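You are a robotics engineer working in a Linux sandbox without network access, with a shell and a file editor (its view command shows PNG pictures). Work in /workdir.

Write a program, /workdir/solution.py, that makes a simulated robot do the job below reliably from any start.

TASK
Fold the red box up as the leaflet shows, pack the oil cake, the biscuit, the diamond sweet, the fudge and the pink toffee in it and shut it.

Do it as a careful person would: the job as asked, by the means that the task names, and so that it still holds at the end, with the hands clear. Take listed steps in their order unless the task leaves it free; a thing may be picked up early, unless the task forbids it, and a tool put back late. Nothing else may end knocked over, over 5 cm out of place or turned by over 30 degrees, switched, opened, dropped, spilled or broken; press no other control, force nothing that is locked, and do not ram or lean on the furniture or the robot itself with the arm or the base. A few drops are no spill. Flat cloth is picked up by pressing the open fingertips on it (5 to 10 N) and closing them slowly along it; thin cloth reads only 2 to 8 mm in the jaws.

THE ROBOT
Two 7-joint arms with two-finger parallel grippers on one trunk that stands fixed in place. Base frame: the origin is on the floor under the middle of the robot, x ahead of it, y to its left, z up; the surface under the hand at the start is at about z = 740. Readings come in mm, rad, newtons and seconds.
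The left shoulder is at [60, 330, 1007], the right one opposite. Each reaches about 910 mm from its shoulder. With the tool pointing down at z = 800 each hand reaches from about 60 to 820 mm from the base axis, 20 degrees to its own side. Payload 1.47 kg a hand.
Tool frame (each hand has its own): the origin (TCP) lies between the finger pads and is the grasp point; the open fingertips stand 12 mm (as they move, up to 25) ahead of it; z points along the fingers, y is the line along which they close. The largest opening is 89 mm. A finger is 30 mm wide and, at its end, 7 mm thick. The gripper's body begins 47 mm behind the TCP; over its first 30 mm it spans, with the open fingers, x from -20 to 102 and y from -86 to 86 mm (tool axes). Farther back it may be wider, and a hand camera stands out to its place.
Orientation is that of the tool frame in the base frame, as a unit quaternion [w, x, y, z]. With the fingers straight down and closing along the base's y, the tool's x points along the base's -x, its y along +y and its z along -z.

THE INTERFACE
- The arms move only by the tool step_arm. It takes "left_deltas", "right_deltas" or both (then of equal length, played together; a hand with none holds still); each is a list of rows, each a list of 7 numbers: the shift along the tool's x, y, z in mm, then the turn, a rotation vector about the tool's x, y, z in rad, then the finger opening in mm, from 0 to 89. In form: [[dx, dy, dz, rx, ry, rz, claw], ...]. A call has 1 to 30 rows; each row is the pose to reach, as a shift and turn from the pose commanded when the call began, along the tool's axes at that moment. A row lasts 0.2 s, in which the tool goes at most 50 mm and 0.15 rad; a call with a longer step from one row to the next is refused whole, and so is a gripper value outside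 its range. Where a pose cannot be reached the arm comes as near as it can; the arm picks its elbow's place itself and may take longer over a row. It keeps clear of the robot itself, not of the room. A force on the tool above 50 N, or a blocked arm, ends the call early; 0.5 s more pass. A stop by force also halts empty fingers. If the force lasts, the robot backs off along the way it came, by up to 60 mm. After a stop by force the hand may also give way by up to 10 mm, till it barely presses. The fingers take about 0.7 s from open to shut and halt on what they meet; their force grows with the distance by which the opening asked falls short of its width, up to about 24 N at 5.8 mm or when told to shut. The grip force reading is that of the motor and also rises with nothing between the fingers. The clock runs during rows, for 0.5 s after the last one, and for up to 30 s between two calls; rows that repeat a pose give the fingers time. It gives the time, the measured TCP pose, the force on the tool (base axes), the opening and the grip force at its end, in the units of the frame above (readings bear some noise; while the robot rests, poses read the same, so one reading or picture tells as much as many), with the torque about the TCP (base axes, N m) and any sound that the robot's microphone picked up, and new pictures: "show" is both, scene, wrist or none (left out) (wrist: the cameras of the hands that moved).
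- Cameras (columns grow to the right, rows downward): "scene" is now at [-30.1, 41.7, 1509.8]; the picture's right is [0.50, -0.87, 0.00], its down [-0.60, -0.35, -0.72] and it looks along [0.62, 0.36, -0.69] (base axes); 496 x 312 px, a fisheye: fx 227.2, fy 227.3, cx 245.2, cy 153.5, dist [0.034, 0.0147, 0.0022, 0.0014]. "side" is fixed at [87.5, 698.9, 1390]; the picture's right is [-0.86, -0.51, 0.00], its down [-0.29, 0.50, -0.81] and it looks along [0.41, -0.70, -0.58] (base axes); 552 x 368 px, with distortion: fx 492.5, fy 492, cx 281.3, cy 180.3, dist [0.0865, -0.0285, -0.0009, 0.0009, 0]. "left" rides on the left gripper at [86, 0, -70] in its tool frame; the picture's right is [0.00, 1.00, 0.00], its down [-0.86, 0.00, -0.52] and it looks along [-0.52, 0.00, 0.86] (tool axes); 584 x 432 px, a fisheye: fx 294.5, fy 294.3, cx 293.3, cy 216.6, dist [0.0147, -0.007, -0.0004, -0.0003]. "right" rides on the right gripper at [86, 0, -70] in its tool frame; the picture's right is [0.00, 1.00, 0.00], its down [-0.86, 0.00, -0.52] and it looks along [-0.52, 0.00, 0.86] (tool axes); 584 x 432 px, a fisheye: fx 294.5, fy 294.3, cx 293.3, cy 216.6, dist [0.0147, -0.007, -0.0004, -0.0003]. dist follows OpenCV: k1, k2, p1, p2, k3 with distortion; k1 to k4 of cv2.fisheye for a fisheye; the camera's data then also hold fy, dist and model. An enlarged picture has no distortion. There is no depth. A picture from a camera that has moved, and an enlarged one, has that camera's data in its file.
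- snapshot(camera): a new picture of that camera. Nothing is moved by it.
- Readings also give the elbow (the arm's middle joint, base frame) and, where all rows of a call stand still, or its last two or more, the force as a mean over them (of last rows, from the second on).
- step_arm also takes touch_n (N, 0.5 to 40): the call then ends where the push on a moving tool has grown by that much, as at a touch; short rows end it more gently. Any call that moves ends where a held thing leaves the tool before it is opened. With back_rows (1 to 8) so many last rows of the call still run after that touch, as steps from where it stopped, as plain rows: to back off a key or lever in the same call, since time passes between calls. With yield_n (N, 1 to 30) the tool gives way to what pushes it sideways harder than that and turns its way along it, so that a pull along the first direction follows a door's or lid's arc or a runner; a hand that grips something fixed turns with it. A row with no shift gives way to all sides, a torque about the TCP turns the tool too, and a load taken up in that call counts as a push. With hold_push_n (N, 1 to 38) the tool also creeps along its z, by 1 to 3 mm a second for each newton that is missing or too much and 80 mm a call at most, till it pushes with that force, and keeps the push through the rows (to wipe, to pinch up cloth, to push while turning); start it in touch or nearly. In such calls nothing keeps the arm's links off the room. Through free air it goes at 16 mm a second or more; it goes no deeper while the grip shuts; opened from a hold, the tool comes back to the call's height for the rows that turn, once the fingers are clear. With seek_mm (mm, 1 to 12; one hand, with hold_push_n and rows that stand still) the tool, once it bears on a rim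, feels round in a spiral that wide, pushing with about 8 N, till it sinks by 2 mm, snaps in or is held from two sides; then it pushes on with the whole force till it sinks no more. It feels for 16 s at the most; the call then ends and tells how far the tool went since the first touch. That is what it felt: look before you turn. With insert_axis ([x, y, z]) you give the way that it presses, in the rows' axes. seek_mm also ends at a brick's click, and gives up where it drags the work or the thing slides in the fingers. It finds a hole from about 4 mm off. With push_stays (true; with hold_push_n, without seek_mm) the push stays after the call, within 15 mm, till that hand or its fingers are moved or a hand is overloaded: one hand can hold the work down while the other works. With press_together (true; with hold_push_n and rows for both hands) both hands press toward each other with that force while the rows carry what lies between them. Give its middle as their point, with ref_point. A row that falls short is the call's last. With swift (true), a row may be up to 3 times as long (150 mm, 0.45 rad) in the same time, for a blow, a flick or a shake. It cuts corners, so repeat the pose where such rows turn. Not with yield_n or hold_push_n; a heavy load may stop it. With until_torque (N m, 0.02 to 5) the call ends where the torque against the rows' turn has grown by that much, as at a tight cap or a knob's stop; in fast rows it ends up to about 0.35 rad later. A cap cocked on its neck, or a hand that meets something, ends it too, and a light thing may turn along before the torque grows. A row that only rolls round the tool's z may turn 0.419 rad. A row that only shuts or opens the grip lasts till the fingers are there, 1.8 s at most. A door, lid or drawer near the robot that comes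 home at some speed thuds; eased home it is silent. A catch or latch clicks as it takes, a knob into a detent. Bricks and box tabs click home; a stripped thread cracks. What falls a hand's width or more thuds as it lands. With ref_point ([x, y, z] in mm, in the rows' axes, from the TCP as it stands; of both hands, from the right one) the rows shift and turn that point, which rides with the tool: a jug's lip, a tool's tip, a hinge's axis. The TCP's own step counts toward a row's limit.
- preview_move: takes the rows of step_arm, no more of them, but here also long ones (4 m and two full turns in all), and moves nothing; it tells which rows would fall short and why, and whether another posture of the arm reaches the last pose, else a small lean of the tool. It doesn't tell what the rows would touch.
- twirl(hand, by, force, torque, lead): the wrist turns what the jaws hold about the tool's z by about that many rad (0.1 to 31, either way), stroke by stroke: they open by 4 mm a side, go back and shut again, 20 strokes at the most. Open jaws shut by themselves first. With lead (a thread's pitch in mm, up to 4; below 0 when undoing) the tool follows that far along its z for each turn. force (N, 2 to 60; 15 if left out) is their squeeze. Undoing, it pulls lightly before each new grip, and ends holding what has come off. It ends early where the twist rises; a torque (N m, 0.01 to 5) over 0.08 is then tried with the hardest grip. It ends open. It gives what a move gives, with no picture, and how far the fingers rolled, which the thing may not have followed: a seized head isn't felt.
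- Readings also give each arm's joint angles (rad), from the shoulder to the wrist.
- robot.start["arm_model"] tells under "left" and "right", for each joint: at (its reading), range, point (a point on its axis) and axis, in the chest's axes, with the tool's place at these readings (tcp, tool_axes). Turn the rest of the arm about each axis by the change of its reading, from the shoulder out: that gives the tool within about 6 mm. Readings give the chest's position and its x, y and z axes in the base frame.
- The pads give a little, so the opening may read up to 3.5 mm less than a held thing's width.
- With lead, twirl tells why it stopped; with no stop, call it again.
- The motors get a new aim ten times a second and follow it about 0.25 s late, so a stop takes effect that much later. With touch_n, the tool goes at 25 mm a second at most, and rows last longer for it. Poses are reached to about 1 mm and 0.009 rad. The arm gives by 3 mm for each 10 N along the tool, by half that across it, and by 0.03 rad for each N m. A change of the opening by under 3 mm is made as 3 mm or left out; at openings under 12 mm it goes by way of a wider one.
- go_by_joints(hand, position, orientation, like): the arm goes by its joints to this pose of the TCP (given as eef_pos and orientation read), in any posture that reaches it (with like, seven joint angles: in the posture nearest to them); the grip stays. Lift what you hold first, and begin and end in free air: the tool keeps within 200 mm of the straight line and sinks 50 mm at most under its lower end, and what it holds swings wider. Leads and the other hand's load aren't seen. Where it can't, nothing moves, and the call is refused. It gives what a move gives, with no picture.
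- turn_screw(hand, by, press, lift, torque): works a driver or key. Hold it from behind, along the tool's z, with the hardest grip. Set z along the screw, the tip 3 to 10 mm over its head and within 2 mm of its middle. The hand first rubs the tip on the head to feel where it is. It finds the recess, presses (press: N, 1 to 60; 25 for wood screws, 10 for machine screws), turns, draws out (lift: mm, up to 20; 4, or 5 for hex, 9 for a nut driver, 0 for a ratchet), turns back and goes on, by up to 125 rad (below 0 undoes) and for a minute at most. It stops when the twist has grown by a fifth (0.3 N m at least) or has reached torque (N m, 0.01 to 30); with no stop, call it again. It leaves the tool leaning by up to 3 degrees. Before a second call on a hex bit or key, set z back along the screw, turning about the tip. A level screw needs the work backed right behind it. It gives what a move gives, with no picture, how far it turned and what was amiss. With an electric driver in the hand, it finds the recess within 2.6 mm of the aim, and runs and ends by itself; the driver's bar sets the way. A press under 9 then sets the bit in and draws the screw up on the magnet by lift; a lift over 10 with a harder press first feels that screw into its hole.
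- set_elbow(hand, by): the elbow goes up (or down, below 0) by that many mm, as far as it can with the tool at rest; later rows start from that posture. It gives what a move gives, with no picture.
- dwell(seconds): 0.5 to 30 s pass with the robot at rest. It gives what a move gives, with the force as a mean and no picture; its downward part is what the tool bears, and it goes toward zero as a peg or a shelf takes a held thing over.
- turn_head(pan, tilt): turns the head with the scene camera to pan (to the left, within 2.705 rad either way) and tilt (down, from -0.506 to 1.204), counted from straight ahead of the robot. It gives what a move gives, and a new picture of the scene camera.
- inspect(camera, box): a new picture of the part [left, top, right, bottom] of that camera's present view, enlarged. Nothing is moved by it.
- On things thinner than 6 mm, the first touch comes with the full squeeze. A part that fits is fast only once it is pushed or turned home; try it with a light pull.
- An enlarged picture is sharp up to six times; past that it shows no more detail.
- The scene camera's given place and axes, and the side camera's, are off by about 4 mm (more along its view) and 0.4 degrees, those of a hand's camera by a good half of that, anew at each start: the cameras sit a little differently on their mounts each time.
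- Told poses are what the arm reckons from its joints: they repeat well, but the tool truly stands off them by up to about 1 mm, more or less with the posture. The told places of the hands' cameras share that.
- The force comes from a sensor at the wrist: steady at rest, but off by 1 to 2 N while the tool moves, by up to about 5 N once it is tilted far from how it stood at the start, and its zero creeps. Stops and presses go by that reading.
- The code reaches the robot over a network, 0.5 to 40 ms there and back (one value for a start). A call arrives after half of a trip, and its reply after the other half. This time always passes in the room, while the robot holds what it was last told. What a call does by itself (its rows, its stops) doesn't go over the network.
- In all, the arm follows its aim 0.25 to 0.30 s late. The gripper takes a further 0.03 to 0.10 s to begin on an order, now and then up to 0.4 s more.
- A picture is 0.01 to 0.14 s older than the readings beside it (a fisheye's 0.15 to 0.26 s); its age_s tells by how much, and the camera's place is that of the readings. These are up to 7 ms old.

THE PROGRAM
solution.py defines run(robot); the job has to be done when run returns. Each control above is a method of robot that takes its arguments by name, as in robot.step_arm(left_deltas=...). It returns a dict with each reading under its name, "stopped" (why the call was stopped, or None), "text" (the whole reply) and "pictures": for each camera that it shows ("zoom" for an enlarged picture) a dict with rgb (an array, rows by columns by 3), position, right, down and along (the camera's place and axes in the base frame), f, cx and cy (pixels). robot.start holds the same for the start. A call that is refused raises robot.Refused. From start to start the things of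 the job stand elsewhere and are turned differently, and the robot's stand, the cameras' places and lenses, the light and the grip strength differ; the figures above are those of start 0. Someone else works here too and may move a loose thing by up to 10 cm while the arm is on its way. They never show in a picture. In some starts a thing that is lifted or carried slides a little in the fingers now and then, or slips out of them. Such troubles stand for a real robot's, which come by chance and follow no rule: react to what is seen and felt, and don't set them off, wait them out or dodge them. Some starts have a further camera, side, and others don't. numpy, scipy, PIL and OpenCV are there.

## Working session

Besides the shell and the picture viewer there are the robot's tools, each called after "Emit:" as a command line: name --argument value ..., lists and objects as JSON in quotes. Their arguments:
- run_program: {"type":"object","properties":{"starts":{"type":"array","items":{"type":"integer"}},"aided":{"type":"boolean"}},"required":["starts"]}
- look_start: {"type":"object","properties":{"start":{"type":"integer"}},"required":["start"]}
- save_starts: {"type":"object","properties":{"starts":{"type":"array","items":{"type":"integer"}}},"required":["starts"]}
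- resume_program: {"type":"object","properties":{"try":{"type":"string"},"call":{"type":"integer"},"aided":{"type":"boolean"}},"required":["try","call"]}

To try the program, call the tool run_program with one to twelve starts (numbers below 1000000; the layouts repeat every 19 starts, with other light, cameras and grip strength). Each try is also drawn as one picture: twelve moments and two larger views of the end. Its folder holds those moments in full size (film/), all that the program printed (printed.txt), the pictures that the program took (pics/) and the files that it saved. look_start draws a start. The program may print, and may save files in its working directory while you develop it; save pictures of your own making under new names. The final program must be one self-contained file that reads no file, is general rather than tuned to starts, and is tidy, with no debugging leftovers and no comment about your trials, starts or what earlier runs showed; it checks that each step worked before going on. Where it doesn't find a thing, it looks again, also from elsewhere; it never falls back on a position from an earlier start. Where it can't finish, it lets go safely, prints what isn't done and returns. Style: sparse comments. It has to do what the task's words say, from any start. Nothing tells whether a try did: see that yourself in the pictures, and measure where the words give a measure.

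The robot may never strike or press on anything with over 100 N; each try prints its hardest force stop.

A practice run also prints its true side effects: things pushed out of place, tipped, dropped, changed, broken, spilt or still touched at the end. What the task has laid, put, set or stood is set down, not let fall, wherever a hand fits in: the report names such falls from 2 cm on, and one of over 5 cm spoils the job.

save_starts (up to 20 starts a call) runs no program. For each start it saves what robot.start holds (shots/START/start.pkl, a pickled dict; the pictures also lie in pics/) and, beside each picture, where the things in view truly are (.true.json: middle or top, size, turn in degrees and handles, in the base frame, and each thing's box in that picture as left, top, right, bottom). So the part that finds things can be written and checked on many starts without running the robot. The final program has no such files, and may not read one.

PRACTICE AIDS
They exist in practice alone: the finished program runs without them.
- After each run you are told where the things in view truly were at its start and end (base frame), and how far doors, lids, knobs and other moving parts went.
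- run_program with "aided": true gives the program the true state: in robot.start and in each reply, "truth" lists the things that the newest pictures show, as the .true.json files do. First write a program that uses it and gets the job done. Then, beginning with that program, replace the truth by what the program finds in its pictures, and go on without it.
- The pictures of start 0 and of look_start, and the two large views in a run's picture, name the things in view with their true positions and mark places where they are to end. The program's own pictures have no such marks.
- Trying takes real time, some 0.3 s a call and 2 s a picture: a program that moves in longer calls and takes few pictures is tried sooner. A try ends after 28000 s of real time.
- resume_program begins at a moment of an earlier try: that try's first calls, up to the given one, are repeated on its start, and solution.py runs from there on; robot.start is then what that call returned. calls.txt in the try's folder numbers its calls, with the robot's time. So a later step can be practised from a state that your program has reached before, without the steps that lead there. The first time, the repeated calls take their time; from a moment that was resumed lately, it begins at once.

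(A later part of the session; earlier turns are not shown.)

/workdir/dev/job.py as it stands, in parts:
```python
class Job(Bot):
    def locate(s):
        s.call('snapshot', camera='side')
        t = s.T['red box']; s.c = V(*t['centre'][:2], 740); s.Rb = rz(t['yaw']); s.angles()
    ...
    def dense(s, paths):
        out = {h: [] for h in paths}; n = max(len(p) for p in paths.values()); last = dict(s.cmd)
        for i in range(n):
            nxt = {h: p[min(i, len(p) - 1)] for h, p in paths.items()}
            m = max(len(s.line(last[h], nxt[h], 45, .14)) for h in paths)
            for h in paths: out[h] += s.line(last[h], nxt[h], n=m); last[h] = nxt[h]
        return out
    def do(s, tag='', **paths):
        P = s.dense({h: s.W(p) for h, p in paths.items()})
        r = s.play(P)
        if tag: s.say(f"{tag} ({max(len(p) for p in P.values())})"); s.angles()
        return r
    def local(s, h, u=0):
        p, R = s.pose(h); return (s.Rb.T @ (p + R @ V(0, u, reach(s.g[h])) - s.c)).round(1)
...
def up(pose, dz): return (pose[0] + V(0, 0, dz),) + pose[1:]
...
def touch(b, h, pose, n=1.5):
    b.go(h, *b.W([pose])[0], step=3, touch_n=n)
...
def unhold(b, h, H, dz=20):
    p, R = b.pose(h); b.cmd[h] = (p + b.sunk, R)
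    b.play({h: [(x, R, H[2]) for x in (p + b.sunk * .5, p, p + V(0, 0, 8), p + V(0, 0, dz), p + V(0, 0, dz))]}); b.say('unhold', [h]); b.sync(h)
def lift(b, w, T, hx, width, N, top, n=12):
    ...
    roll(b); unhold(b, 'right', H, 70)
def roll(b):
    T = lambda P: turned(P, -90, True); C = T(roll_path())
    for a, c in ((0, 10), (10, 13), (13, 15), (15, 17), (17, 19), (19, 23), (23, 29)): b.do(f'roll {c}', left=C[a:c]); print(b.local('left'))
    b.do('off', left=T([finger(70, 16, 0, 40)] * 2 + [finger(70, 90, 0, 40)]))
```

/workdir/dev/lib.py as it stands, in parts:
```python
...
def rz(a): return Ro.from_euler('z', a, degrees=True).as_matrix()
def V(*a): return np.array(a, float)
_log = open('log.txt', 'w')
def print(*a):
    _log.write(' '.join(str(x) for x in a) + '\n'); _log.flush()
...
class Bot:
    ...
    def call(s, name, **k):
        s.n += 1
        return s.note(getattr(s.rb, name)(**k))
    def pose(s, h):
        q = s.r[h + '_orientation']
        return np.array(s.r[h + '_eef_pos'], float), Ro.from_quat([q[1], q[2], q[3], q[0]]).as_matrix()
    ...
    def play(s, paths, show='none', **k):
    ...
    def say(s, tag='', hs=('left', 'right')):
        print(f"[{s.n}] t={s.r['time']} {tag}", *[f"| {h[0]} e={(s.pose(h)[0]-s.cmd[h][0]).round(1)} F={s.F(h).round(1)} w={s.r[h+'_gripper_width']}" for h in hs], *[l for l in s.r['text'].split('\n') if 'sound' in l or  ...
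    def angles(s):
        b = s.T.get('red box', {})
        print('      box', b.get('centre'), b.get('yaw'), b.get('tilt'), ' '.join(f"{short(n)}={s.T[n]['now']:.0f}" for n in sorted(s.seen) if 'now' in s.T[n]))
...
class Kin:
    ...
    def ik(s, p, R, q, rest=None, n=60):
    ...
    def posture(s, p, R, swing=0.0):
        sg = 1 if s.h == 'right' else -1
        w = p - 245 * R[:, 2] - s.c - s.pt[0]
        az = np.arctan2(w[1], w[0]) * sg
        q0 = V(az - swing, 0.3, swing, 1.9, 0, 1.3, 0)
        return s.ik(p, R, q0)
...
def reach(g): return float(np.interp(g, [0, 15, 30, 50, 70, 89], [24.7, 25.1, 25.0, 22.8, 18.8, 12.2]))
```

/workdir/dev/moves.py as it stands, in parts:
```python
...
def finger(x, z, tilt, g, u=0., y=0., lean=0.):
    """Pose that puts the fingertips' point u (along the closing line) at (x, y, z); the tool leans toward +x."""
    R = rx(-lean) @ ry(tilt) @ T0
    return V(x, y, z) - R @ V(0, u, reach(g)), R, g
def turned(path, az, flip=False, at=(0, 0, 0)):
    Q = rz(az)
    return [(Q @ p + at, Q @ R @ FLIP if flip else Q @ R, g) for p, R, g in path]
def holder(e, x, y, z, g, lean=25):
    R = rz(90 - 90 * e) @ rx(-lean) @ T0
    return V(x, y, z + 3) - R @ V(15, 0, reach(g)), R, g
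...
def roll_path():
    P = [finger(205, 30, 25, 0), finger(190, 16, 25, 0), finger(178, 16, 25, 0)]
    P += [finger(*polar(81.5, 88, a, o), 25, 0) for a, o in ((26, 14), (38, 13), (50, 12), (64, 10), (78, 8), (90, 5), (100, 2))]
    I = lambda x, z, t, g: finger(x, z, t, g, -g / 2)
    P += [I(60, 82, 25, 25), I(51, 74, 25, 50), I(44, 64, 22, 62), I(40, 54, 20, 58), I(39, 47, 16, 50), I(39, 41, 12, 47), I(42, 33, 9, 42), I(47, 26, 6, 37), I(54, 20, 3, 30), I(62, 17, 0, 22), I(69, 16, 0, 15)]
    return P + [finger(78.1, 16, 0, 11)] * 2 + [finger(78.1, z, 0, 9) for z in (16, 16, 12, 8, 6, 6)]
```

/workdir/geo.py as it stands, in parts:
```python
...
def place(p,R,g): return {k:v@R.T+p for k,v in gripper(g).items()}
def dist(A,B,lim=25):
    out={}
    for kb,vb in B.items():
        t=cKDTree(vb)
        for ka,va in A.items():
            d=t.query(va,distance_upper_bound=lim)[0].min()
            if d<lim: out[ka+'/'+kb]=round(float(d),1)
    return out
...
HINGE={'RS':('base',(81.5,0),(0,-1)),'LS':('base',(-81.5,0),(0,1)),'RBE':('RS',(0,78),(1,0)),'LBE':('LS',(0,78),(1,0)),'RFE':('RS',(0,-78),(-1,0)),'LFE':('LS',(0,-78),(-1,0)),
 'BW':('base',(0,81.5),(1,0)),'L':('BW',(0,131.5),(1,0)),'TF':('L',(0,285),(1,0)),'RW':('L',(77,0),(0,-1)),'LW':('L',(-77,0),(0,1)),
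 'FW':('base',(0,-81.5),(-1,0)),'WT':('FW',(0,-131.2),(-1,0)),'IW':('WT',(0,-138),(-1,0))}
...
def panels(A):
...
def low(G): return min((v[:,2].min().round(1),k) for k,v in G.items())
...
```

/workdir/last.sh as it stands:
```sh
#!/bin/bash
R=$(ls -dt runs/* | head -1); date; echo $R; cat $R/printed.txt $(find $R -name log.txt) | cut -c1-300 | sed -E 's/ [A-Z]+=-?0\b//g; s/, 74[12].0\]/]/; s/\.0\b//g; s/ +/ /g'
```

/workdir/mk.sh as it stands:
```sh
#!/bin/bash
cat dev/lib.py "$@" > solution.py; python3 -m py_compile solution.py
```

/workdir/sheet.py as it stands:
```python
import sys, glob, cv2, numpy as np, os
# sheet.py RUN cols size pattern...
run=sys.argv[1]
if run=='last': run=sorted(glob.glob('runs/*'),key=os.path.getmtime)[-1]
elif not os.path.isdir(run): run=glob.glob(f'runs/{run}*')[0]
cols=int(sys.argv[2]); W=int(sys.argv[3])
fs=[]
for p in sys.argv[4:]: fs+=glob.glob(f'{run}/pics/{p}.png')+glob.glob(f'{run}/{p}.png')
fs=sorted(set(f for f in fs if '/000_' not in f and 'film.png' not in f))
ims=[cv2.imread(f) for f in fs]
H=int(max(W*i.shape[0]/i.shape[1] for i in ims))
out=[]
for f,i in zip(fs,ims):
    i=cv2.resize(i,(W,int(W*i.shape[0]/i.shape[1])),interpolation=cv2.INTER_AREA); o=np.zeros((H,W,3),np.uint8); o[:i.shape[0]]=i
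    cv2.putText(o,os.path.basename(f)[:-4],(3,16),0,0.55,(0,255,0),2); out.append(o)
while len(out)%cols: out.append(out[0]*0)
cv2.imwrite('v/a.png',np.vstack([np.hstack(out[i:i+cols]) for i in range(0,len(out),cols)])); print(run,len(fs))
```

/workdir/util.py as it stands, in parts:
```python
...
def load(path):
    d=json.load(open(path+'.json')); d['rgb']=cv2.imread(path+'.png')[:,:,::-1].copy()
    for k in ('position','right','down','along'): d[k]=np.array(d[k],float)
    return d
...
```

View /workdir/v/a.png

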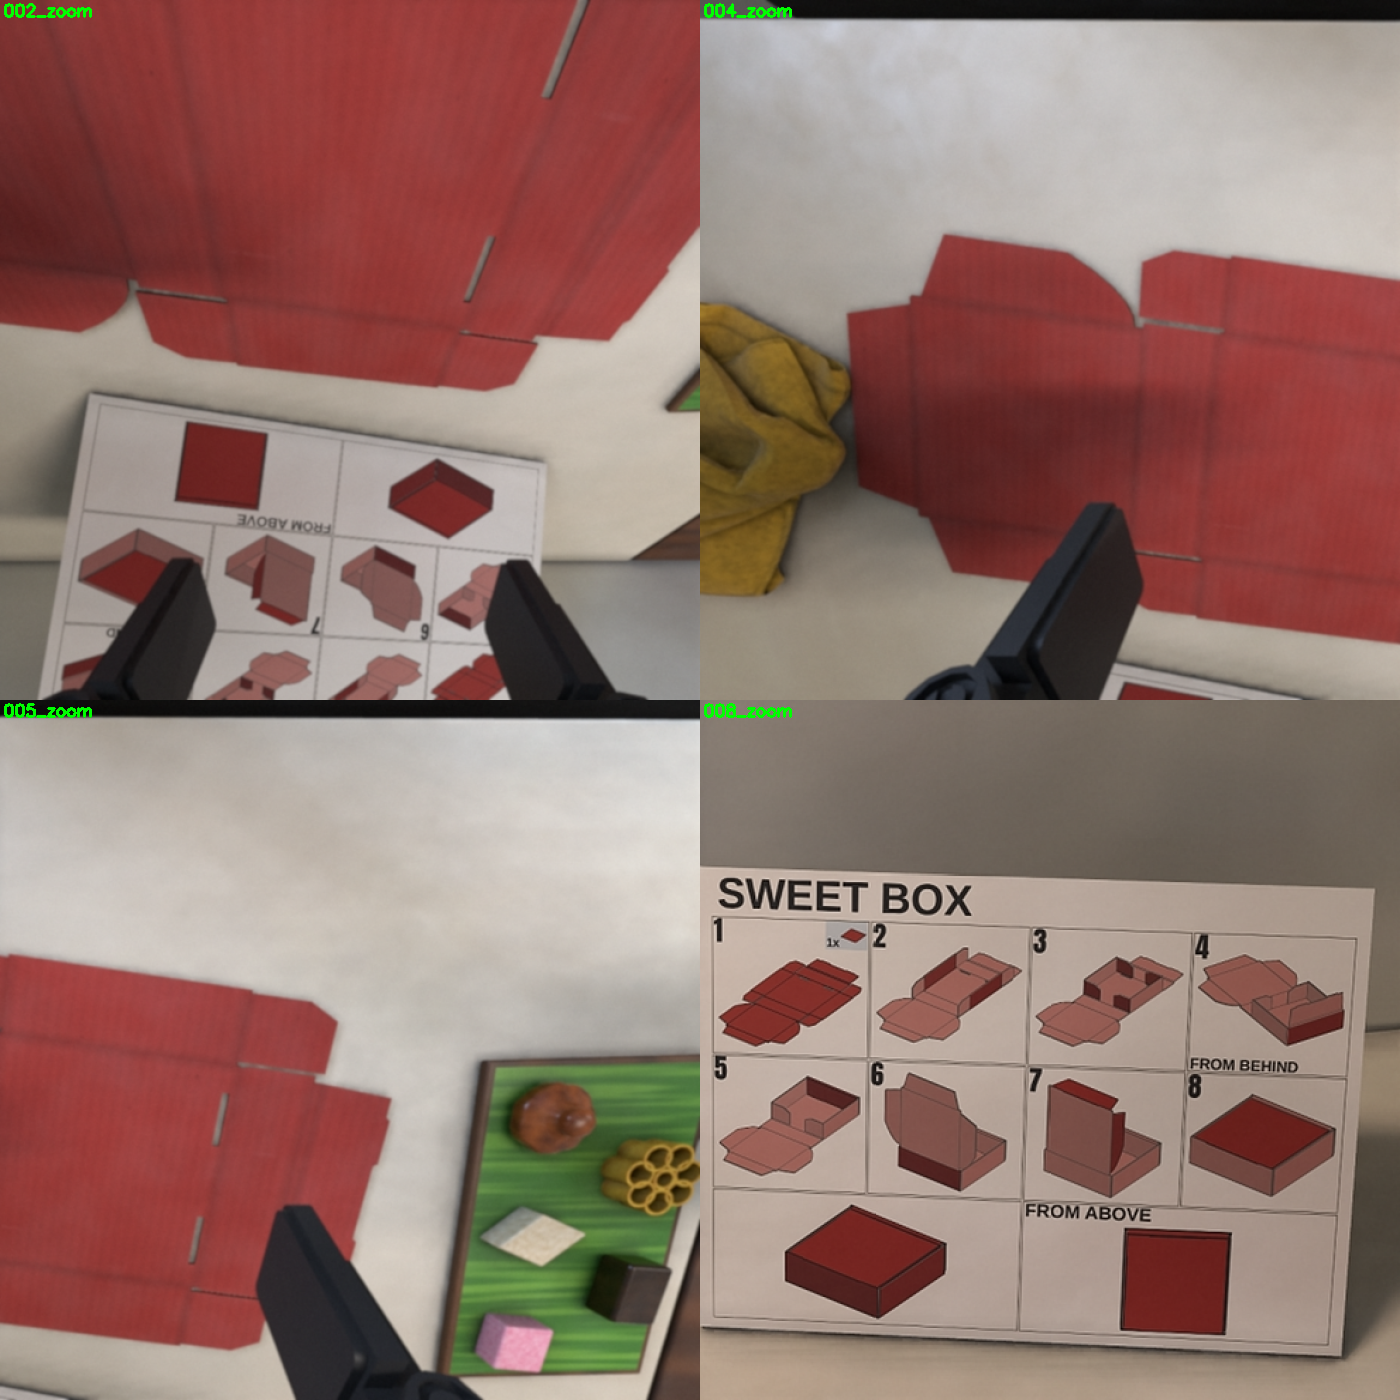

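```bash
cd /workdir && python3 - <<'E'
s=open('dev/job.py').read()
s=s.replace("b.play({h: [(x, R, H[2]) for x in (p + b.sunk * .5, p, p + V(0, 0, 8), p + V(0, 0, dz), p + V(0, 0, dz))]})","b.play(b.dense({h: [(x, R, H[2]) for x in (p + b.sunk * .5, p, p + V(0, 0, 8), p + V(0, 0, dz), p + V(0, 0, dz))]}))")
s=s[:s.index("def roll(b):")]+'''def roll(b):
    T = lambda P: turned(P, -90, True); C = T(roll_path())
    b.do('roll', left=C[:17]); b.do('pinch', left=C[17:])
    b.do('off', left=T([finger(78, 5.5, 0, 12)] * 2 + [finger(70, 8, 0, 40)] * 2 + [finger(70, 90, 0, 40)]))
'''
open('dev/job.py','w').write(s)
s=open('dev/moves.py').read()
s=s.replace(", I(47, 26, 6, 37), I(54, 20, 3, 30), I(62, 17, 0, 22), I(69, 16, 0, 15)]",", I(46, 26, 6, 38), I(49, 15, 3, 35), I(53, 7, 0, 30), I(55, 5.5, 0, 28)]")
s=s.replace("    return P + [finger(78.1, 16, 0, 11)] * 2 + [finger(78.1, z, 0, 9) for z in (16, 16, 12, 8, 6, 6)]","    return P + [finger(73, 5.5, 0, 18), finger(78, 5.5, 0, 8), finger(78, 5.5, 0, 0), finger(78, 5.5, 0, 0)]")
s+='''HINGE = {'BW': ('base', (0, 81.5), (1, 0)), 'L': ('BW', (0, 131.5), (1, 0)), 'TF': ('L', (0, 285), (1, 0)), 'RW': ('L', (77, 0), (0, -1)), 'LW': ('L', (-77, 0), (0, 1)), 'base': (None, (0, -83), (1, 0))}
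def frame(n, A):
    if n is None: return np.eye(3), np.zeros(3)
    par, pt, ax = HINGE[n]; R0, t0 = frame(par, A); pt = V(*pt, 1.5); R = Ro.from_rotvec(V(*ax, 0) * np.radians(A.get(n, 0))).as_matrix()
    return R0 @ R, R0 @ (pt - R @ pt) + t0
def fork(n, A, x, y, az, side, g, off=0):
    """Fingertips at (x, y) of panel n, astride the card; az is the way back to the wrist in the flat blank."""
    Q, t = frame(n, A); z = -rz(az)[:, 0]; c = V(0, 0, side); R = Q @ np.array([np.cross(c, z), c, z]).T
    return Q @ V(x, y, 1.5 + off) + t - R[:, 2] * reach(g), R, g
'''
open('dev/moves.py','w').write(s)
E
cat > dev/e18.py <<'E'
def run(robot):
    b = Job(robot); b.locate(); T = lambda P: turned(P, -90, True)
    b.do(left=T([finger(78, 70, 0, 0), finger(78, 60, 0, 0)]))
    touch(b, 'left', T([finger(78, 45, 0, 0)])[0], 3); print(b.local('left')); b.say(); b.angles()
    for z in (50, 46, 42, 38):
        b.do(f'press {z}', left=T([finger(78, z, 0, 0)] * 3)); print(b.local('left'))
    print(b.r['text'])
    b.do('off', left=T([finger(78, 60, 0, 0), finger(78, 80, 0, 0)])); b.locate()
    b.call('snapshot', camera='left')
E
./mk.sh dev/moves.py dev/job.py dev/e18.py
```

```text
(no output)
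```

Emit:
resume_program --try "035_start14" --call 102 --aided true

```text
start 14: the program ran to its end; ended at 217 s after 10 calls; force stops 0; side effects: sweet box is still touched; picture: runs/036_start14/film.png
truly, at the start (base frame, mm): red box middle [522.0, -128.0, 741.0], turned 170.0 degrees; oil cake middle [601.0, 210.0, 762.0], turned 91.0 degrees; red box inside top [522.0, -130.0, 743.0], turned 170.0 degrees; biscuit middle [562.0, 137.0, 756.0], turned 91.0 degrees; diamond sweet middle [519.0, 208.0, 756.0], turned 99.0 degrees; fudge middle [480.0, 135.0, 758.0], turned 175.0 degrees; pink toffee middle [437.0, 206.0, 757.0], turned 84.0 degrees; red box right side middle [417.0, -110.0, 741.0], turned to -0.0 degrees (shut 90.0, open 0.0); red box front wall middle [541.0, -23.0, 741.0], turned to -0.0 degrees (shut 90.0, open 0.0); red box right front ear middle [436.0, -4.0, 741.0], turned to -0.0 degrees (shut 90.0, open 0.0); red box wall top middle [546.0, 5.0, 741.0], turned to -0.0 degrees (shut 90.0, open 0.0); red box back wall middle [503.0, -233.0, 741.0], turned to -0.0 degrees (shut 90.0, open 0.0); red box left side middle [627.0, -147.0, 741.0], turned to -0.0 degrees (shut 90.0, open 0.0); red box inner wall middle [550.0, 33.0, 741.0], turned to 0.0 degrees (shut 90.0, open 0.0); red box right back ear middle [399.0, -214.0, 741.0], turned to 0.0 degrees (shut 90.0, open 0.0); red box left front ear middle [646.0, -41.0, 741.0], turned to -0.0 degrees (shut 90.0, open 0.0)
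truly, at the end (base frame, mm): red box middle [528.0, -130.0, 741.0], turned 170.0 degrees; oil cake middle [601.0, 210.0, 762.0], turned 91.0 degrees; red box inside top [528.0, -132.0, 743.0], turned 170.0 degrees; biscuit middle [562.0, 137.0, 756.0], turned 91.0 degrees; diamond sweet middle [519.0, 208.0, 756.0], turned 99.0 degrees; fudge middle [480.0, 135.0, 758.0], turned 175.0 degrees; pink toffee middle [437.0, 206.0, 757.0], turned 84.0 degrees; red box wall top middle [542.0, -53.0, 792.0], turned to 87.8 degrees (shut 90.0, open 0.0); red box right back ear middle [461.0, -201.0, 766.0], turned to 83.3 degrees (shut 90.0, open 0.0); red box left back ear middle [566.0, -221.0, 766.0], turned to 82.2 degrees (shut 90.0, open 0.0); red box inner wall middle [542.0, -57.0, 767.0], turned to 91.4 degrees (shut 90.0, open 0.0); red box front wall middle [543.0, -50.0, 767.0], turned to 89.4 degrees (shut 90.0, open 0.0); red box back wall middle [509.0, -235.0, 741.0], turned to 0.3 degrees (shut 90.0, open 0.0); red box right side middle [448.0, -116.0, 767.0], turned to 90.2 degrees (shut 90.0, open 0.0); red box left side middle [608.0, -145.0, 767.0], turned to 89.9 degrees (shut 90.0, open 0.0); red box lid middle [491.0, -335.0, 742.0], turned to -0.3 degrees (shut 90.0, open 0.0)
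truly, parts that move: red box right side turns from 90 (shut) to 0 (open) degrees: -0 at the start, -0 to 90.3 on the way, 90.2 at the end; red box front wall turns from 90 (shut) to 0 (open) degrees: -0 at the start, -0 to 90.6 on the way, 89.4 at the end; red box right front ear turns from 90 (shut) to 0 (open) degrees: -0 at the start, -0 to 93.7 on the way, 89.6 at the end; red box wall top turns from 90 (shut) to 0 (open) degrees: -0 at the start, -0 to 97.1 on the way, 87.8 at the end; red box back wall turns from 90 (shut) to 0 (open) degrees: -0 at the start, -0 to 0.3 on the way, 0.3 at the end; red box left side turns from 90 (shut) to 0 (open) degrees: -0 at the start, -0 to 89.9 on the way, 89.9 at the end; red box inner wall turns from 90 (shut) to 0 (open) degrees: 0 at the start, 0 to 109.2 on the way, 91.4 at the end; red box right back ear turns from 90 (shut) to 0 (open) degrees: 0 at the start, 0 to 83.3 on the way, 83.3 at the end
```

```bash
cd /workdir && ./last.sh
```

```text
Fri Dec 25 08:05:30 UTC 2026
runs/036_start14
 box [528, -130] 170 0 FW=90 IW=104 LBE=82 LFE=90 LS=90 RBE=83 RS=90 WT=75
[ 0.2 -77.9 53.7]
[3] t=210.9 | l e=[-0. -0.1 -0. ] F=[ 0. 0.5 -0.2] w=0 | r e=[0. 0. 0.] F=[-2.2 -1.7 28.3] w=53
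 box [528, -130] 170 0 FW=90 IW=100 LBE=82 LFE=90 RBE=83 RFE=90 RS=90 WT=79
[4] t=212.1 press 50 (3) | l e=[ 0.4 -0.2 2.9] F=[-1.4 1.9 4.4] w=0 | r e=[0. 0. 0.] F=[-1.9 -1.7 28.1] w=53 heard: click, click
 box [528, -130] 170 0 FW=90 IW=98 LBE=82 LFE=90 RBE=83 RFE=90 RS=90 WT=80
[ -0.2 -77.9 52.9]
[5] t=213.3 press 46 (3) | l e=[ 0.2 -1. 6.8] F=[-4. 2.8 9.7] w=0 | r e=[ 0. 0.1 -0.1] F=[-2.1 -2.2 29. ] w=53
 box [528, -130] 170 0 FW=90 IW=98 LBE=82 LFE=90 RBE=83 RFE=90 RS=90 WT=81
[ -0.3 -77. 52.8]
[6] t=214.5 press 42 (3) | l e=[ 0.3 -1.1 10.5] F=[-6.9 4.7 15.7] w=0 | r e=[ 0. 0.1 -0.1] F=[-2.2 -2.5 29.4] w=53
 box [528, -130] 170 0 FW=90 IW=96 LBE=82 LFE=90 RBE=83 RFE=90 RS=90 WT=83
[ -0.4 -76.8 52.5]
[7] t=215.7 press 38 (3) | l e=[ 0.5 -1.5 13.9] F=[-9.7 6.6 21.7] w=0 | r e=[ 0. 0.1 -0.1] F=[-1.9 -2.5 29.1] w=53
 box [528, -130] 170 0 FW=90 IW=92 LBE=82 LFE=90 RBE=83 RFE=90 RS=90 WT=88
[ -0.7 -76.5 51.9]
time: 215.7
left_eef_pos: [542, -54.7, 816.6]
left_orientation: [0.002, 0.996, -0.089, -0.001]
left_force: [-9.8, 6.7, 22.1]
left_mean force: [-9.7, 6.64, 21.73]
left_wrist_torque: [0.07, 0.24, 0]
left_gripper_width: 0
left_grasp_force: 22.4
left_joint angles: [0.981, 0.702, -0.398, 1.545, 0.316, 0.96, 0.307]
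left_elbow: [202.9, 152.9, 1199.9]
right_eef_pos: [520.7, -158.8, 768.5]
right_orientation: [0.174, -0.627, 0.749, 0.13]
right_force: [-1.8, -2.5, 29]
right_mean force: [-1.87, -2.5, 29.09]
right_still pressing with: 28
right_wrist_torque: [-0.19, -0.02, -0.02]
right_gripper_width: 53
right_grasp_force: 9.2
right_joint angles: [0.068, 0.367, 0.216, 2.281, 0.836, 0.415, 1.251]
right_elbow: [211.9, -307.9, 1262.2]
left joints allow a turn about the tool's z of: [4.014, -3.142]
chest position: [-1, 0.3, 1006.9]
chest axes: [[1, 0, 0.0012], [0, 1, -0.0003], [-0.0012, 0.0003, 1]]
head pan, tilt: [-0.218, 0.817]
[8] t=216.6 off (2) | l e=[-0.1 0.1 0.3] F=[ 0.4 0.3 -0.1] w=0 | r e=[ 0.1 0.1 -0.1] F=[-2.5 -2.5 29.8] w=53.7
 box [528, -130] 170 0 FW=89 IW=91 LBE=82 LS=90 RBE=83 RFE=90 RS=90 WT=88
 box [528, -130] 170 0 FW=89 IW=91 LBE=82 LS=90 RBE=83 RFE=90 RS=90 WT=88
```

```bash
cd /workdir && cat > dev/off.py <<'E'
import sys, pickle, builtins, os
sys.path.insert(0,'/workdir'); os.chdir('/workdir')
import geo
src=open('dev/lib.py').read().replace("_log = open('log.txt', 'w')","_log = sys.stdout")+open('dev/moves.py').read()
exec(src)
st=pickle.load(open('shots/14/start.pkl','rb'))
K={h:Kin(st,h) for h in ('left','right')}
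TRAY=dict(RS=90,LS=90,RBE=83,LBE=83,RFE=90,LFE=90,FW=90,WT=90,IW=90)
def check(h,poses,As,c=(528,-130),yaw=170,skip=(),lim=12,other=None):
    q=None
    for (p,R,g),A in zip(poses,As):
        P=V(*c,740)+rz(yaw)@p; RR=rz(yaw)@R
        q,e=K[h].posture(P,RR) if q is None else K[h].ik(P,RR,q)
        G=geo.place(p,R,g); B=geo.panels({**TRAY,**A})
        d={k:v for k,v in geo.dist(G,B,lim).items() if not (k[0]=='f' and k.split('/')[1] in skip)}
        if other: d.update({'o:'+k:v for k,v in geo.dist(G,geo.place(*other),25).items()})
        w=P-247*RR[:,2]-K[h].c-K[h].pt[0]
        print({k:int(v) for k,v in A.items()},np.degrees(q).round().astype(int),'ERR' if e>.01 else '',int(np.linalg.norm(w)),'low',int(geo.low(G)[0]),d)
E
cat > /tmp/a.py <<'E'
exec(open('/workdir/dev/off.py').read())
print(np.degrees(K['right'].lim).round().tolist())
for sx,n in ((1,'RW'),(-1,'LW')):
    P=[];As=[]
    for a in (0,20,40,60,80,100,120,135,145):
        tau=np.interp(a,[0,40,100,145],[0,10,35,55]); A=dict(BW=52,L=0); A[n]=a
        P.append(fork(n,A,sx*(77+np.interp(tau,[0,55],[27,24])),240,90-sx*tau,1,6)); As.append(A)
    print(P[0][1].round(2)); check('right',P,As,skip=(n,))
E
python3 /tmp/a.py
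```

```text
[[-175.0, 175.0], [-116.0, 118.0], [-175.0, 175.0], [-3.0, 181.0], [-175.0, 175.0], [-95.0, 178.0], [-175.0, 175.0]]
[[ 1.    0.   -0.  ]
 [-0.   -0.79 -0.62]
 [-0.    0.62 -0.79]]
{'BW': 52, 'L': 0, 'RW': 0} [-18 -16   1 152  46  59 143]  337 low 120 {'k+/RW': 8.6, 'k-/RW': 8.6}
{'BW': 52, 'L': 0, 'RW': 20} [-16 -21   2 156  49  54 165]  317 low 124 {'f+/L': 11.4, 'k+/RW': 9.6, 'k-/RW': 9.6}
{'BW': 52, 'L': 0, 'RW': 40} [ -14  -25    5  158   47   48 -169]  310 low 128 {'f+/L': 10.9, 'f-/L': 11.5, 'k+/RW': 11.2, 'k-/RW': 11.2}
{'BW': 52, 'L': 0, 'RW': 60} [ -11  -27   10  158   38   42 -135]  318 low 133 {'f+/L': 10.7, 'f-/L': 11.1}
{'BW': 52, 'L': 0, 'RW': 80} [ -10  -22   13  151   22   46 -100]  358 low 138 {'f+/L': 11.0, 'f-/L': 11.2}
{'BW': 52, 'L': 0, 'RW': 100} [ -9 -11  15 138   9  58 -72]  419 low 139 {'f+/L': 9.4, 'f-/L': 11.7, 'k+/RW': 11.9, 'k-/RW': 11.9}
{'BW': 52, 'L': 0, 'RW': 120} [ -9   5  15 121   3  75 -52]  489 low 134 {'f+/L': 5.5, 'f-/L': 12.0}
{'BW': 52, 'L': 0, 'RW': 135} [ -9  18  14 106   2  89 -42]  538 low 127 {'f+/L': 2.0, 'f-/L': 11.1, 'k+/L': 9.9, 'k+/RW': 12.0, 'k-/RW': 12.0, 'k+/TF': 9.9, 'body/TF': 7.5}
{'BW': 52, 'L': 0, 'RW': 145} [-10  27  14  97   3  98 -36]  567 low 123 {'f+/L': 0.6, 'f-/L': 9.8, 'k+/L': 0.1, 'body/L': 2.6, 'k+/TF': 0.5, 'body/TF': 0.8}
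[[ 1.    0.   -0.  ]
 [-0.   -0.79 -0.62]
 [-0.    0.62 -0.79]]
{'BW': 52, 'L': 0, 'LW': 0} [-18  21   4 109  43  62 151]  539 low 120 {'cam/TF': 1.4, 'k+/LW': 8.6, 'k-/LW': 8.6}
{'BW': 52, 'L': 0, 'LW': 20} [-17  23   4 104  38  67 135]  559 low 124 {'f+/L': 11.4, 'cam/TF': 6.9, 'k+/LW': 9.6, 'k-/LW': 9.6}
{'BW': 52, 'L': 0, 'LW': 40} [-15  23   5 102  32  68 121]  568 low 128 {'f+/L': 10.9, 'f-/L': 11.5, 'k+/LW': 11.2, 'k-/LW': 11.2}
{'BW': 52, 'L': 0, 'LW': 60} [-12  21   6 101  22  68 110]  572 low 133 {'f+/L': 10.7, 'f-/L': 11.1}
{'BW': 52, 'L': 0, 'LW': 80} [ -9  16   8 108  12  60 101]  550 low 138 {'f+/L': 11.0, 'f-/L': 11.2}
{'BW': 52, 'L': 0, 'LW': 100} [ -7   7  10 120   1  46  94]  503 low 139 {'f+/L': 9.4, 'f-/L': 11.7, 'k+/LW': 11.9, 'k-/LW': 11.9}
{'BW': 52, 'L': 0, 'LW': 120} [ -6  -1  11 136 -15  26  94]  434 low 134 {'f+/L': 5.5, 'f-/L': 12.0}
{'BW': 52, 'L': 0, 'LW': 135} [ -9  -4  10 145 -49  10 114]  372 low 127 {'f+/L': 2.0, 'f-/L': 11.1, 'k+/L': 9.9, 'k+/TF': 9.9, 'body/TF': 7.5, 'k+/LW': 12.0, 'k-/LW': 12.0}
{'BW': 52, 'L': 0, 'LW': 145} [ -10   -3    8  142 -102    6  157]  329 low 123 {'f+/L': 0.6, 'f-/L': 9.8, 'k+/L': 0.1, 'body/L': 2.6, 'k+/TF': 0.5, 'body/TF': 0.8}
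```

```bash
cd /workdir && cat > /tmp/a.py <<'E'
exec(open('/workdir/dev/off.py').read())
LH=turned([finger(78,12,0,9)],-90,True)[0]
for sx,n in ((1,'RW'),(-1,'LW')):
    P=[];As=[]
    for a in (0,40,80,120,140):
        tau=40; A=dict(BW=52,L=0); A[n]=a
        P.append(fork(n,A,sx*(77+22),238,90-sx*tau,-1,3)); As.append(A)
    check('right',P,As,skip=(n,),lim=7,other=LH)
P=[];As=[]
for bw,tf in ((30,0),(90,0),(52,0),(40,40),(30,80),(20,110),(10,130),(5,145),(20,145)):
    A=dict(BW=bw,L=0,TF=tf,RW=75,LW=75); P.append(fork('TF',A,0,303,90,-1,3)); As.append(A)
check('right',P,As,skip=('TF',),lim=7,other=LH)
E
python3 /tmp/a.py
```

```text
{'BW': 52, 'L': 0, 'RW': 0} [ -8 -40  14 178 114  27 -73]  156 low 112 {}
{'BW': 52, 'L': 0, 'RW': 40} [   9  -17    3  147  175  -20 -104]  233 low 126 {}
{'BW': 52, 'L': 0, 'RW': 80} [  9   8   3 118 174 -49 -72]  367 low 136 {}
{'BW': 52, 'L': 0, 'RW': 120} [-10  34  19  90 175 -76 -47] ERR 477 low 132 {'f-/L': 3.6}
{'BW': 52, 'L': 0, 'RW': 140} [-19  47  30  78 175 -86 -31] ERR 514 low 126 {'f+/L': 6.5, 'f-/L': 0.4, 'k-/L': 1.0, 'body/L': 6.7, 'k-/TF': 0.2, 'body/TF': 0.7}
{'BW': 52, 'L': 0, 'LW': 0} [-15  70   5  30  27 123 -10]  700 low 111 {}
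{'BW': 52, 'L': 0, 'LW': 40} [ -8  44   7  65   8  99 -43]  665 low 126 {}
{'BW': 52, 'L': 0, 'LW': 80} [ -5  19   9 103  -3  65 -67]  569 low 136 {}
{'BW': 52, 'L': 0, 'LW': 120} [ -5   0   8 136  -6  26 -95]  437 low 132 {'f-/L': 3.6}
{'BW': 52, 'L': 0, 'LW': 140} [  -3   -4    8  148   16    5 -131]  373 low 126 {'f+/L': 6.5, 'f-/L': 0.4, 'k-/L': 1.0, 'body/L': 6.7, 'k-/TF': 0.2, 'body/TF': 0.7}
{'BW': 30, 'L': 0, 'TF': 0, 'RW': 75, 'LW': 75} [-40  22   2 120  50  81 -55]  484 low 99 {}
{'BW': 90, 'L': 0, 'TF': 0, 'RW': 75, 'LW': 75} [-14  -1  29 114   0  66  24]  521 low 223 {}
{'BW': 52, 'L': 0, 'TF': 0, 'RW': 75, 'LW': 75} [-32   0  10 128  41  68 -33]  456 low 170 {}
{'BW': 40, 'L': 0, 'TF': 40, 'RW': 75, 'LW': 75} [-27  -4  17 131  14  54  -9]  452 low 148 {}
{'BW': 30, 'L': 0, 'TF': 80, 'RW': 75, 'LW': 75} [-20   2  23 130 -25  56  29]  455 low 117 {}
{'BW': 20, 'L': 0, 'TF': 110, 'RW': 75, 'LW': 75} [-14  16  27 125 -47  69  52]  468 low 79 {}
{'BW': 10, 'L': 0, 'TF': 130, 'RW': 75, 'LW': 75} [-11  27  28 121 -57  78  63]  480 low 41 {'f-/L': 6.8}
{'BW': 5, 'L': 0, 'TF': 145, 'RW': 75, 'LW': 75} [ -8  39  30 115 -64  90  70]  502 low 15 {'f-/L': 1.7, 'k-/L': 2.9, 'cam/LW': 5.7}
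{'BW': 20, 'L': 0, 'TF': 145, 'RW': 75, 'LW': 75} [ -4  46  33 106 -67 110  71]  527 low 41 {'f-/L': 1.7, 'k-/L': 2.9, 'cam/LW': 5.7, 'o:body/k+': 9.1, 'o:body/body': 5.3}
```

```bash
cd /workdir && cat >> dev/job.py <<'E'
def tilted(pose, a):
    Q, t = frame('base', {'base': a}); return Q @ pose[0] + t, Q @ pose[1], pose[2]
def back(pose, d, g): return pose[0] - pose[1][:, 2] * d, pose[1], g
def wall(z, g): return turned([finger(78, z, 0, g)], -90, True)[0]
def wing(sx, a, g, **A):
    tau = np.interp(a, [0, 30, 90], [10, 15, 45]); n = 'RW' if sx > 0 else 'LW'
    return fork(n, {n: a, **A}, sx * np.interp(tau, [10, 45], [103, 100]), 243, 90 - sx * tau, -1, g)
def fold_wing(b, sx, bw=50, peak=142):
    b.do('fold', right=[wing(sx, a, 4, BW=bw) for a in np.r_[0, 0, 0, np.linspace(0, 90, 12)]])
    b.do('fold', right=[wing(sx, a, 0, BW=bw) for a in np.r_[90, 90, np.linspace(90, peak, 9), [peak] * 40]])
    b.do('ease', right=[wing(sx, a, 4, BW=bw) for a in np.linspace(peak, 85, 7)] + [wing(sx, 85, 40, BW=bw)] * 2 + [back(wing(sx, 85, 40, BW=bw), 90, 40)])
def tuck(a, g, bw): return fork('TF', dict(BW=bw, TF=a), 0, 303, 90, -1, g)
E
cat > dev/e19.py <<'E'
def run(robot):
    b = Job(robot); b.locate(); b.sunk = V(-7, 1.5, -20); b.g['left'] = 0
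    b.do('grip', left=[wall(80, 40), wall(75, 40), wall(12, 40), wall(12, 0), wall(12, 0)])
    unhold(b, 'right', holder(1, 0, 35, 0, 50), 90)
    S = wing(1, 0, 60, base=30)
    b.do('away', right=[(V(60, 250, 260), wing(1, 0, 60, BW=80)[1], 60), up(back(S, 100, 60), 60)])
    b.do('tilt', left=[tilted(wall(12, 0), a) for a in np.linspace(0, 30, 8)]); b.locate()
    b.do('take', right=[back(S, 100, 60), S, wing(1, 0, 0, base=30), wing(1, 0, 0, base=30)])
    A = np.linspace(30, 0, 7)
    b.do('level', left=[tilted(wall(12, 0), a) for a in A], right=[wing(1, 0, 0, base=a, BW=(30 - a) * 5 / 3) for a in A])
    b.do('raise', right=[wing(1, 0, 0, BW=a) for a in np.r_[np.linspace(50, 90, 7), [90] * 10]]); b.locate()
    b.do('return', right=[wing(1, 0, 0, BW=a) for a in np.linspace(90, 50, 7)])
    fold_wing(b, 1); b.locate(); print('calls', b.n)
    S = wing(-1, 0, 70, BW=50)
    b.do('take', right=[up(back(S, 100, 70), 30), back(S, 100, 70), S]); fold_wing(b, -1); b.locate(); print('calls', b.n)
    S = tuck(0, 70, 50)
    b.do('take', right=[up(back(S, 60, 70), 30), back(S, 60, 70), S, tuck(0, 0, 50), tuck(0, 0, 50)])
    P = [tuck(a, 0, np.interp(a, [0, 60, 140], [50, 40, 8])) for a in np.linspace(0, 140, 15)]
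    b.do('tuck', right=P[:10]); b.do('tuck', right=P[10:] + P[-1:] * 40); b.locate()
    b.do('ease', right=[tuck(a, 0, w) for a, w in zip(np.linspace(140, 85, 7), np.linspace(8, 35, 7))] + [tuck(85, 50, 35)] * 2 + [back(tuck(85, 50, 35), 70, 50)]); b.locate()
E
./mk.sh dev/moves.py dev/job.py dev/e19.py; tail -1 runs/036_start14/calls.txt
```

```text
112 216.7 s snapshot
```

Emit:
resume_program --try "036_start14" --call 112 --aided true

```text
start 14: the program ran to its end; ended at 315 s after 30 calls; force stops 0; side effects: sweet box front is still touched; sweet box inner is still touched; picture: runs/037_start14/film.png
truly, at the start (base frame, mm): red box middle [522.0, -128.0, 741.0], turned 170.0 degrees; oil cake middle [601.0, 210.0, 762.0], turned 91.0 degrees; red box inside top [522.0, -130.0, 743.0], turned 170.0 degrees; biscuit middle [562.0, 137.0, 756.0], turned 91.0 degrees; diamond sweet middle [519.0, 208.0, 756.0], turned 99.0 degrees; fudge middle [480.0, 135.0, 758.0], turned 175.0 degrees; pink toffee middle [437.0, 206.0, 757.0], turned 84.0 degrees; red box right side middle [417.0, -110.0, 741.0], turned to -0.0 degrees (shut 90.0, open 0.0); red box front wall middle [541.0, -23.0, 741.0], turned to -0.0 degrees (shut 90.0, open 0.0); red box right front ear middle [436.0, -4.0, 741.0], turned to -0.0 degrees (shut 90.0, open 0.0); red box wall top middle [546.0, 5.0, 741.0], turned to -0.0 degrees (shut 90.0, open 0.0); red box back wall middle [503.0, -233.0, 741.0], turned to -0.0 degrees (shut 90.0, open 0.0); red box left side middle [627.0, -147.0, 741.0], turned to -0.0 degrees (shut 90.0, open 0.0); red box inner wall middle [550.0, 33.0, 741.0], turned to 0.0 degrees (shut 90.0, open 0.0); red box right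 back ear middle [399.0, -214.0, 741.0], turned to 0.0 degrees (shut 90.0, open 0.0); red box left front ear middle [646.0, -41.0, 741.0], turned to -0.0 degrees (shut 90.0, open 0.0)
truly, at the end (base frame, mm): red box middle [529.0, -120.0, 742.0], turned 170.0 degrees; oil cake middle [601.0, 210.0, 762.0], turned 91.0 degrees; red box inside top [529.0, -122.0, 744.0], turned 170.0 degrees; biscuit middle [562.0, 137.0, 756.0], turned 91.0 degrees; diamond sweet middle [519.0, 208.0, 756.0], turned 99.0 degrees; fudge middle [480.0, 135.0, 758.0], turned 175.0 degrees; pink toffee middle [437.0, 206.0, 757.0], turned 84.0 degrees; red box inner wall middle [542.0, -46.0, 768.0], turned to 93.8 degrees (shut 90.0, open 0.0); red box front wall middle [543.0, -40.0, 768.0], turned to 89.5 degrees (shut 90.0, open 0.0); red box wall top middle [542.0, -43.0, 793.0], turned to 86.8 degrees (shut 90.0, open 0.0); red box right front ear middle [491.0, -34.0, 768.0], turned to 89.6 degrees (shut 90.0, open 0.0); red box right side middle [448.0, -106.0, 767.0], turned to 89.6 degrees (shut 90.0, open 0.0); red box left side middle [609.0, -135.0, 767.0], turned to 89.1 degrees (shut 90.0, open 0.0); red box right back ear middle [462.0, -191.0, 767.0], turned to 83.4 degrees (shut 90.0, open 0.0); red box left back ear middle [568.0, -210.0, 767.0], turned to 82.3 degrees (shut 90.0, open 0.0); red box right lid wing middle [415.0, -309.0, 785.0], turned to 83.3 degrees (shut 90.0, open 0.0)
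truly, parts that move: red box right side turns from 90 (shut) to 0 (open) degrees: -0 at the start, -0 to 90.2 on the way, 89.6 at the end; red box front wall turns from 90 (shut) to 0 (open) degrees: -0 at the start, -0 to 90.5 on the way, 89.5 at the end; red box right front ear turns from 90 (shut) to 0 (open) degrees: -0 at the start, -0 to 89.6 on the way, 89.6 at the end; red box wall top turns from 90 (shut) to 0 (open) degrees: -0 at the start, -0 to 87.8 on the way, 86.8 at the end; red box back wall turns from 90 (shut) to 0 (open) degrees: -0 at the start, -1.8 to 31.8 on the way, 13.4 at the end; red box left side turns from 90 (shut) to 0 (open) degrees: -0 at the start, -0 to 89.9 on the way, 89.1 at the end; red box inner wall turns from 90 (shut) to 0 (open) degrees: 0 at the start, 0 to 103.6 on the way, 93.8 at the end; red box right back ear turns from 90 (shut) to 0 (open) degrees: 0 at the start, 0 to 89.2 on the way, 83.4 at the end
```

```bash
cd /workdir && sed -i 's/; s\/ +\/ \/g/; s\/ (FW|IW|LFE|RFE|LS|RS|WT)=(8[789]|9[012])\/\/g; s\/ +\/ \/g/' last.sh && ./last.sh && python3 sheet.py last 3 520 '*side'
```

```text
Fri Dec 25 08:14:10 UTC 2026
runs/037_start14
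 box [528, -130] 170 0 LBE=82 RBE=83
[2] t=219.4 grip (6) | l e=[ 0.2 0.3 -0.7] F=[ 0. 2.3 -0.3] w=9.5 | r e=[0. 0. 0.] F=[-2.5 -2.4 29.9] w=53.7
 box [528, -130] 170 0 IW=93 LBE=82 RBE=83
 (left the tool)
[4] t=221.9 unhold | r e=[-0.3 -0.4 -0.1] F=[-0.1 -0.2 0.2] w=50
[5] t=227.1 away (19) | l e=[-0.1 0.1 0. ] F=[ 0.1 0.5 -0.3] w=9.2 | r e=[-0.1 0.6 -0.6] F=[-0.2 -0.1 0.2] w=59.8
 box [529, -131] 170 0 IW=93 LBE=82 RBE=83
[6] t=230.1 tilt (8) | l e=[-0.8 -0.3 0.5] F=[ 0.1 0.6 -0.6] w=9.2 | r e=[-0.2 0.5 -0.5] F=[-0.1 -0.1 0.4] w=59.8
 box [529, -120, 783] 170 29 BW=-2 IW=94 LBE=82 RBE=83
 box [529, -120, 783] 170 29 BW=-2 IW=94 LBE=82 RBE=83
[8] t=233.4 take (7) | l e=[-0.7 -0. 1. ] F=[0. 0.5 0. ] w=9.2 | r e=[ 0. 0.7 -0.5] F=[0. 0. 0.3] w=3.1
 box [530, -119, 785] 170 31 IW=93 L=-2 RBE=83
[9] t=235.4 level (7) | l e=[ 0.1 -0.1 2.5] F=[-1.2 -0.4 2.7] w=9.5 | r e=[ 1. 0.6 -0.9] F=[1.5 1. 0.4] w=2.7
 box [529, -122, 748] 170 3 IW=93 L=7 RBE=86
[10] t=239.4 raise (17) | l e=[1. 1.9 2.9] F=[-0.5 2.4 3.4] w=9.9 | r e=[ 0.3 -0.3 0.4] F=[ 0.5 -1.9 -4.1] w=3.1
 box [529, -119, 748] 169 3 IW=93 L=3 RBE=89
 box [529, -119, 748] 169 3 IW=93 L=3 RBE=89
[12] t=241.4 return (7) | l e=[-1.4 -1.5 1.8] F=[-2.3 -1.7 2.2] w=9.5 | r e=[0.7 0.9 0.4] F=[ 2.3 2.4 -2.8] w=2.7
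 box [527, -123, 747] 169 2 IW=94 RBE=87
[13] t=252 fold (26) | l e=[-0.3 0.4 0.5] F=[ 1.1 0. -0.8] w=9.2 | r e=[-0.1 0.1 0.9] F=[-0.8 0.6 -0.1] w=6.8
 box [529, -120] 170 0 IW=94 L=3 RBE=86 RLW=82
[15] t=263.6 fold (51) | l e=[-0.7 0.1 0.7] F=[-1.8 0.5 -0.5] w=9.5 | r e=[ 0.1 -0.4 0.9] F=[ 1.8 0. -0.2] w=3.1
 box [527, -120, 743] 169 0 IW=94 L=4 RLW=141
[16] t=268 ease (17) | l e=[-0.2 0.2 0.7] F=[ 0.6 0.7 -0.4] w=9.5 | r e=[ 0.1 -0.3 -0.6] F=[ 0. -0.2 0.6] w=40.1
 box [529, -120] 170 0 BW=32 IW=94 LBE=84 RBE=85 RLW=83
 box [529, -120] 170 0 BW=32 IW=94 LBE=84 RBE=85 RLW=83
calls 17
[18] t=272 take (17) | l e=[-0.4 0.2 0.7] F=[ 0.3 0.7 -0.2] w=9.5 | r e=[-0.1 -0.6 -0.2] F=[ 0. -0.4 0.6] w=70
 box [529, -120] 170 0 IW=94 RBE=85
[19] t=277.8 fold (26) | l e=[-0.3 0.3 0.7] F=[ 0.3 0.9 -0.2] w=9.2 | r e=[-0.6 -0.2 0.1] F=[-0.1 -0.2 0.2] w=4.4
 box [529, -120] 170 0 IW=94 LBE=84
[21] t=289.2 fold (51) | l e=[-0.3 0.2 0.7] F=[ 0.5 0.9 -0.4] w=9.2 | r e=[-0.1 -0.3 -0.2] F=[ 0.1 -0. 0.3] w=0
 box [529, -120] 170 0 IW=94 RLW=83
[22] t=294.4 ease (18) | l e=[-0.3 0.3 0.7] F=[ 0.6 0.8 -0.5] w=9.2 | r e=[-0.3 -0.6 -0.5] F=[-0.2 -0.3 0. ] w=40.1
 box [529, -120] 170 0 BW=32 IW=94 LBE=84 RBE=85
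 box [529, -120] 170 0 BW=32 IW=94 LBE=84 RBE=85
calls 23
[24] t=298.4 take (17) | l e=[-0.3 0.4 0.7] F=[ 0.6 0.9 -0.3] w=9.2 | r e=[-0.1 -0.4 -0.2] F=[ 0. -0.2 0.2] w=0
 box [529, -120] 170 0 IW=94 RLW=83
[25] t=302.3 tuck (16) | l e=[-0.4 0.2 0.8] F=[ 0.5 0.7 -0.3] w=9.2 | r e=[-0.4 0.3 -0.8] F=[-0.2 -0.3 -0.1] w=0
 box [529, -120] 170 0 IW=94 RLW=83
[27] t=312.4 tuck (45) | l e=[-0.5 0.1 0.8] F=[ 0.5 1. -0.3] w=9.2 | r e=[-0. 0.5 -0.3] F=[-0.4 -0.1 0.2] w=0
 box [529, -120] 170 0 IW=94 L=-3 RLW=83
 box [529, -120] 170 0 IW=94 L=-3 RLW=83
[29] t=315.3 ease (11) | l e=[-0.4 0.1 0.8] F=[ 0.3 0.7 -0.3] w=9.2 | r e=[-0.7 -0.6 -0.5] F=[-0.3 -0.3 -0.2] w=49.6
 box [529, -120] 170 0 BW=13 IW=94 LBE=82 RBE=83 RLW=83
 box [529, -120] 170 0 BW=13 IW=94 LBE=82 RBE=83 RLW=83
runs/037_start14 7
```

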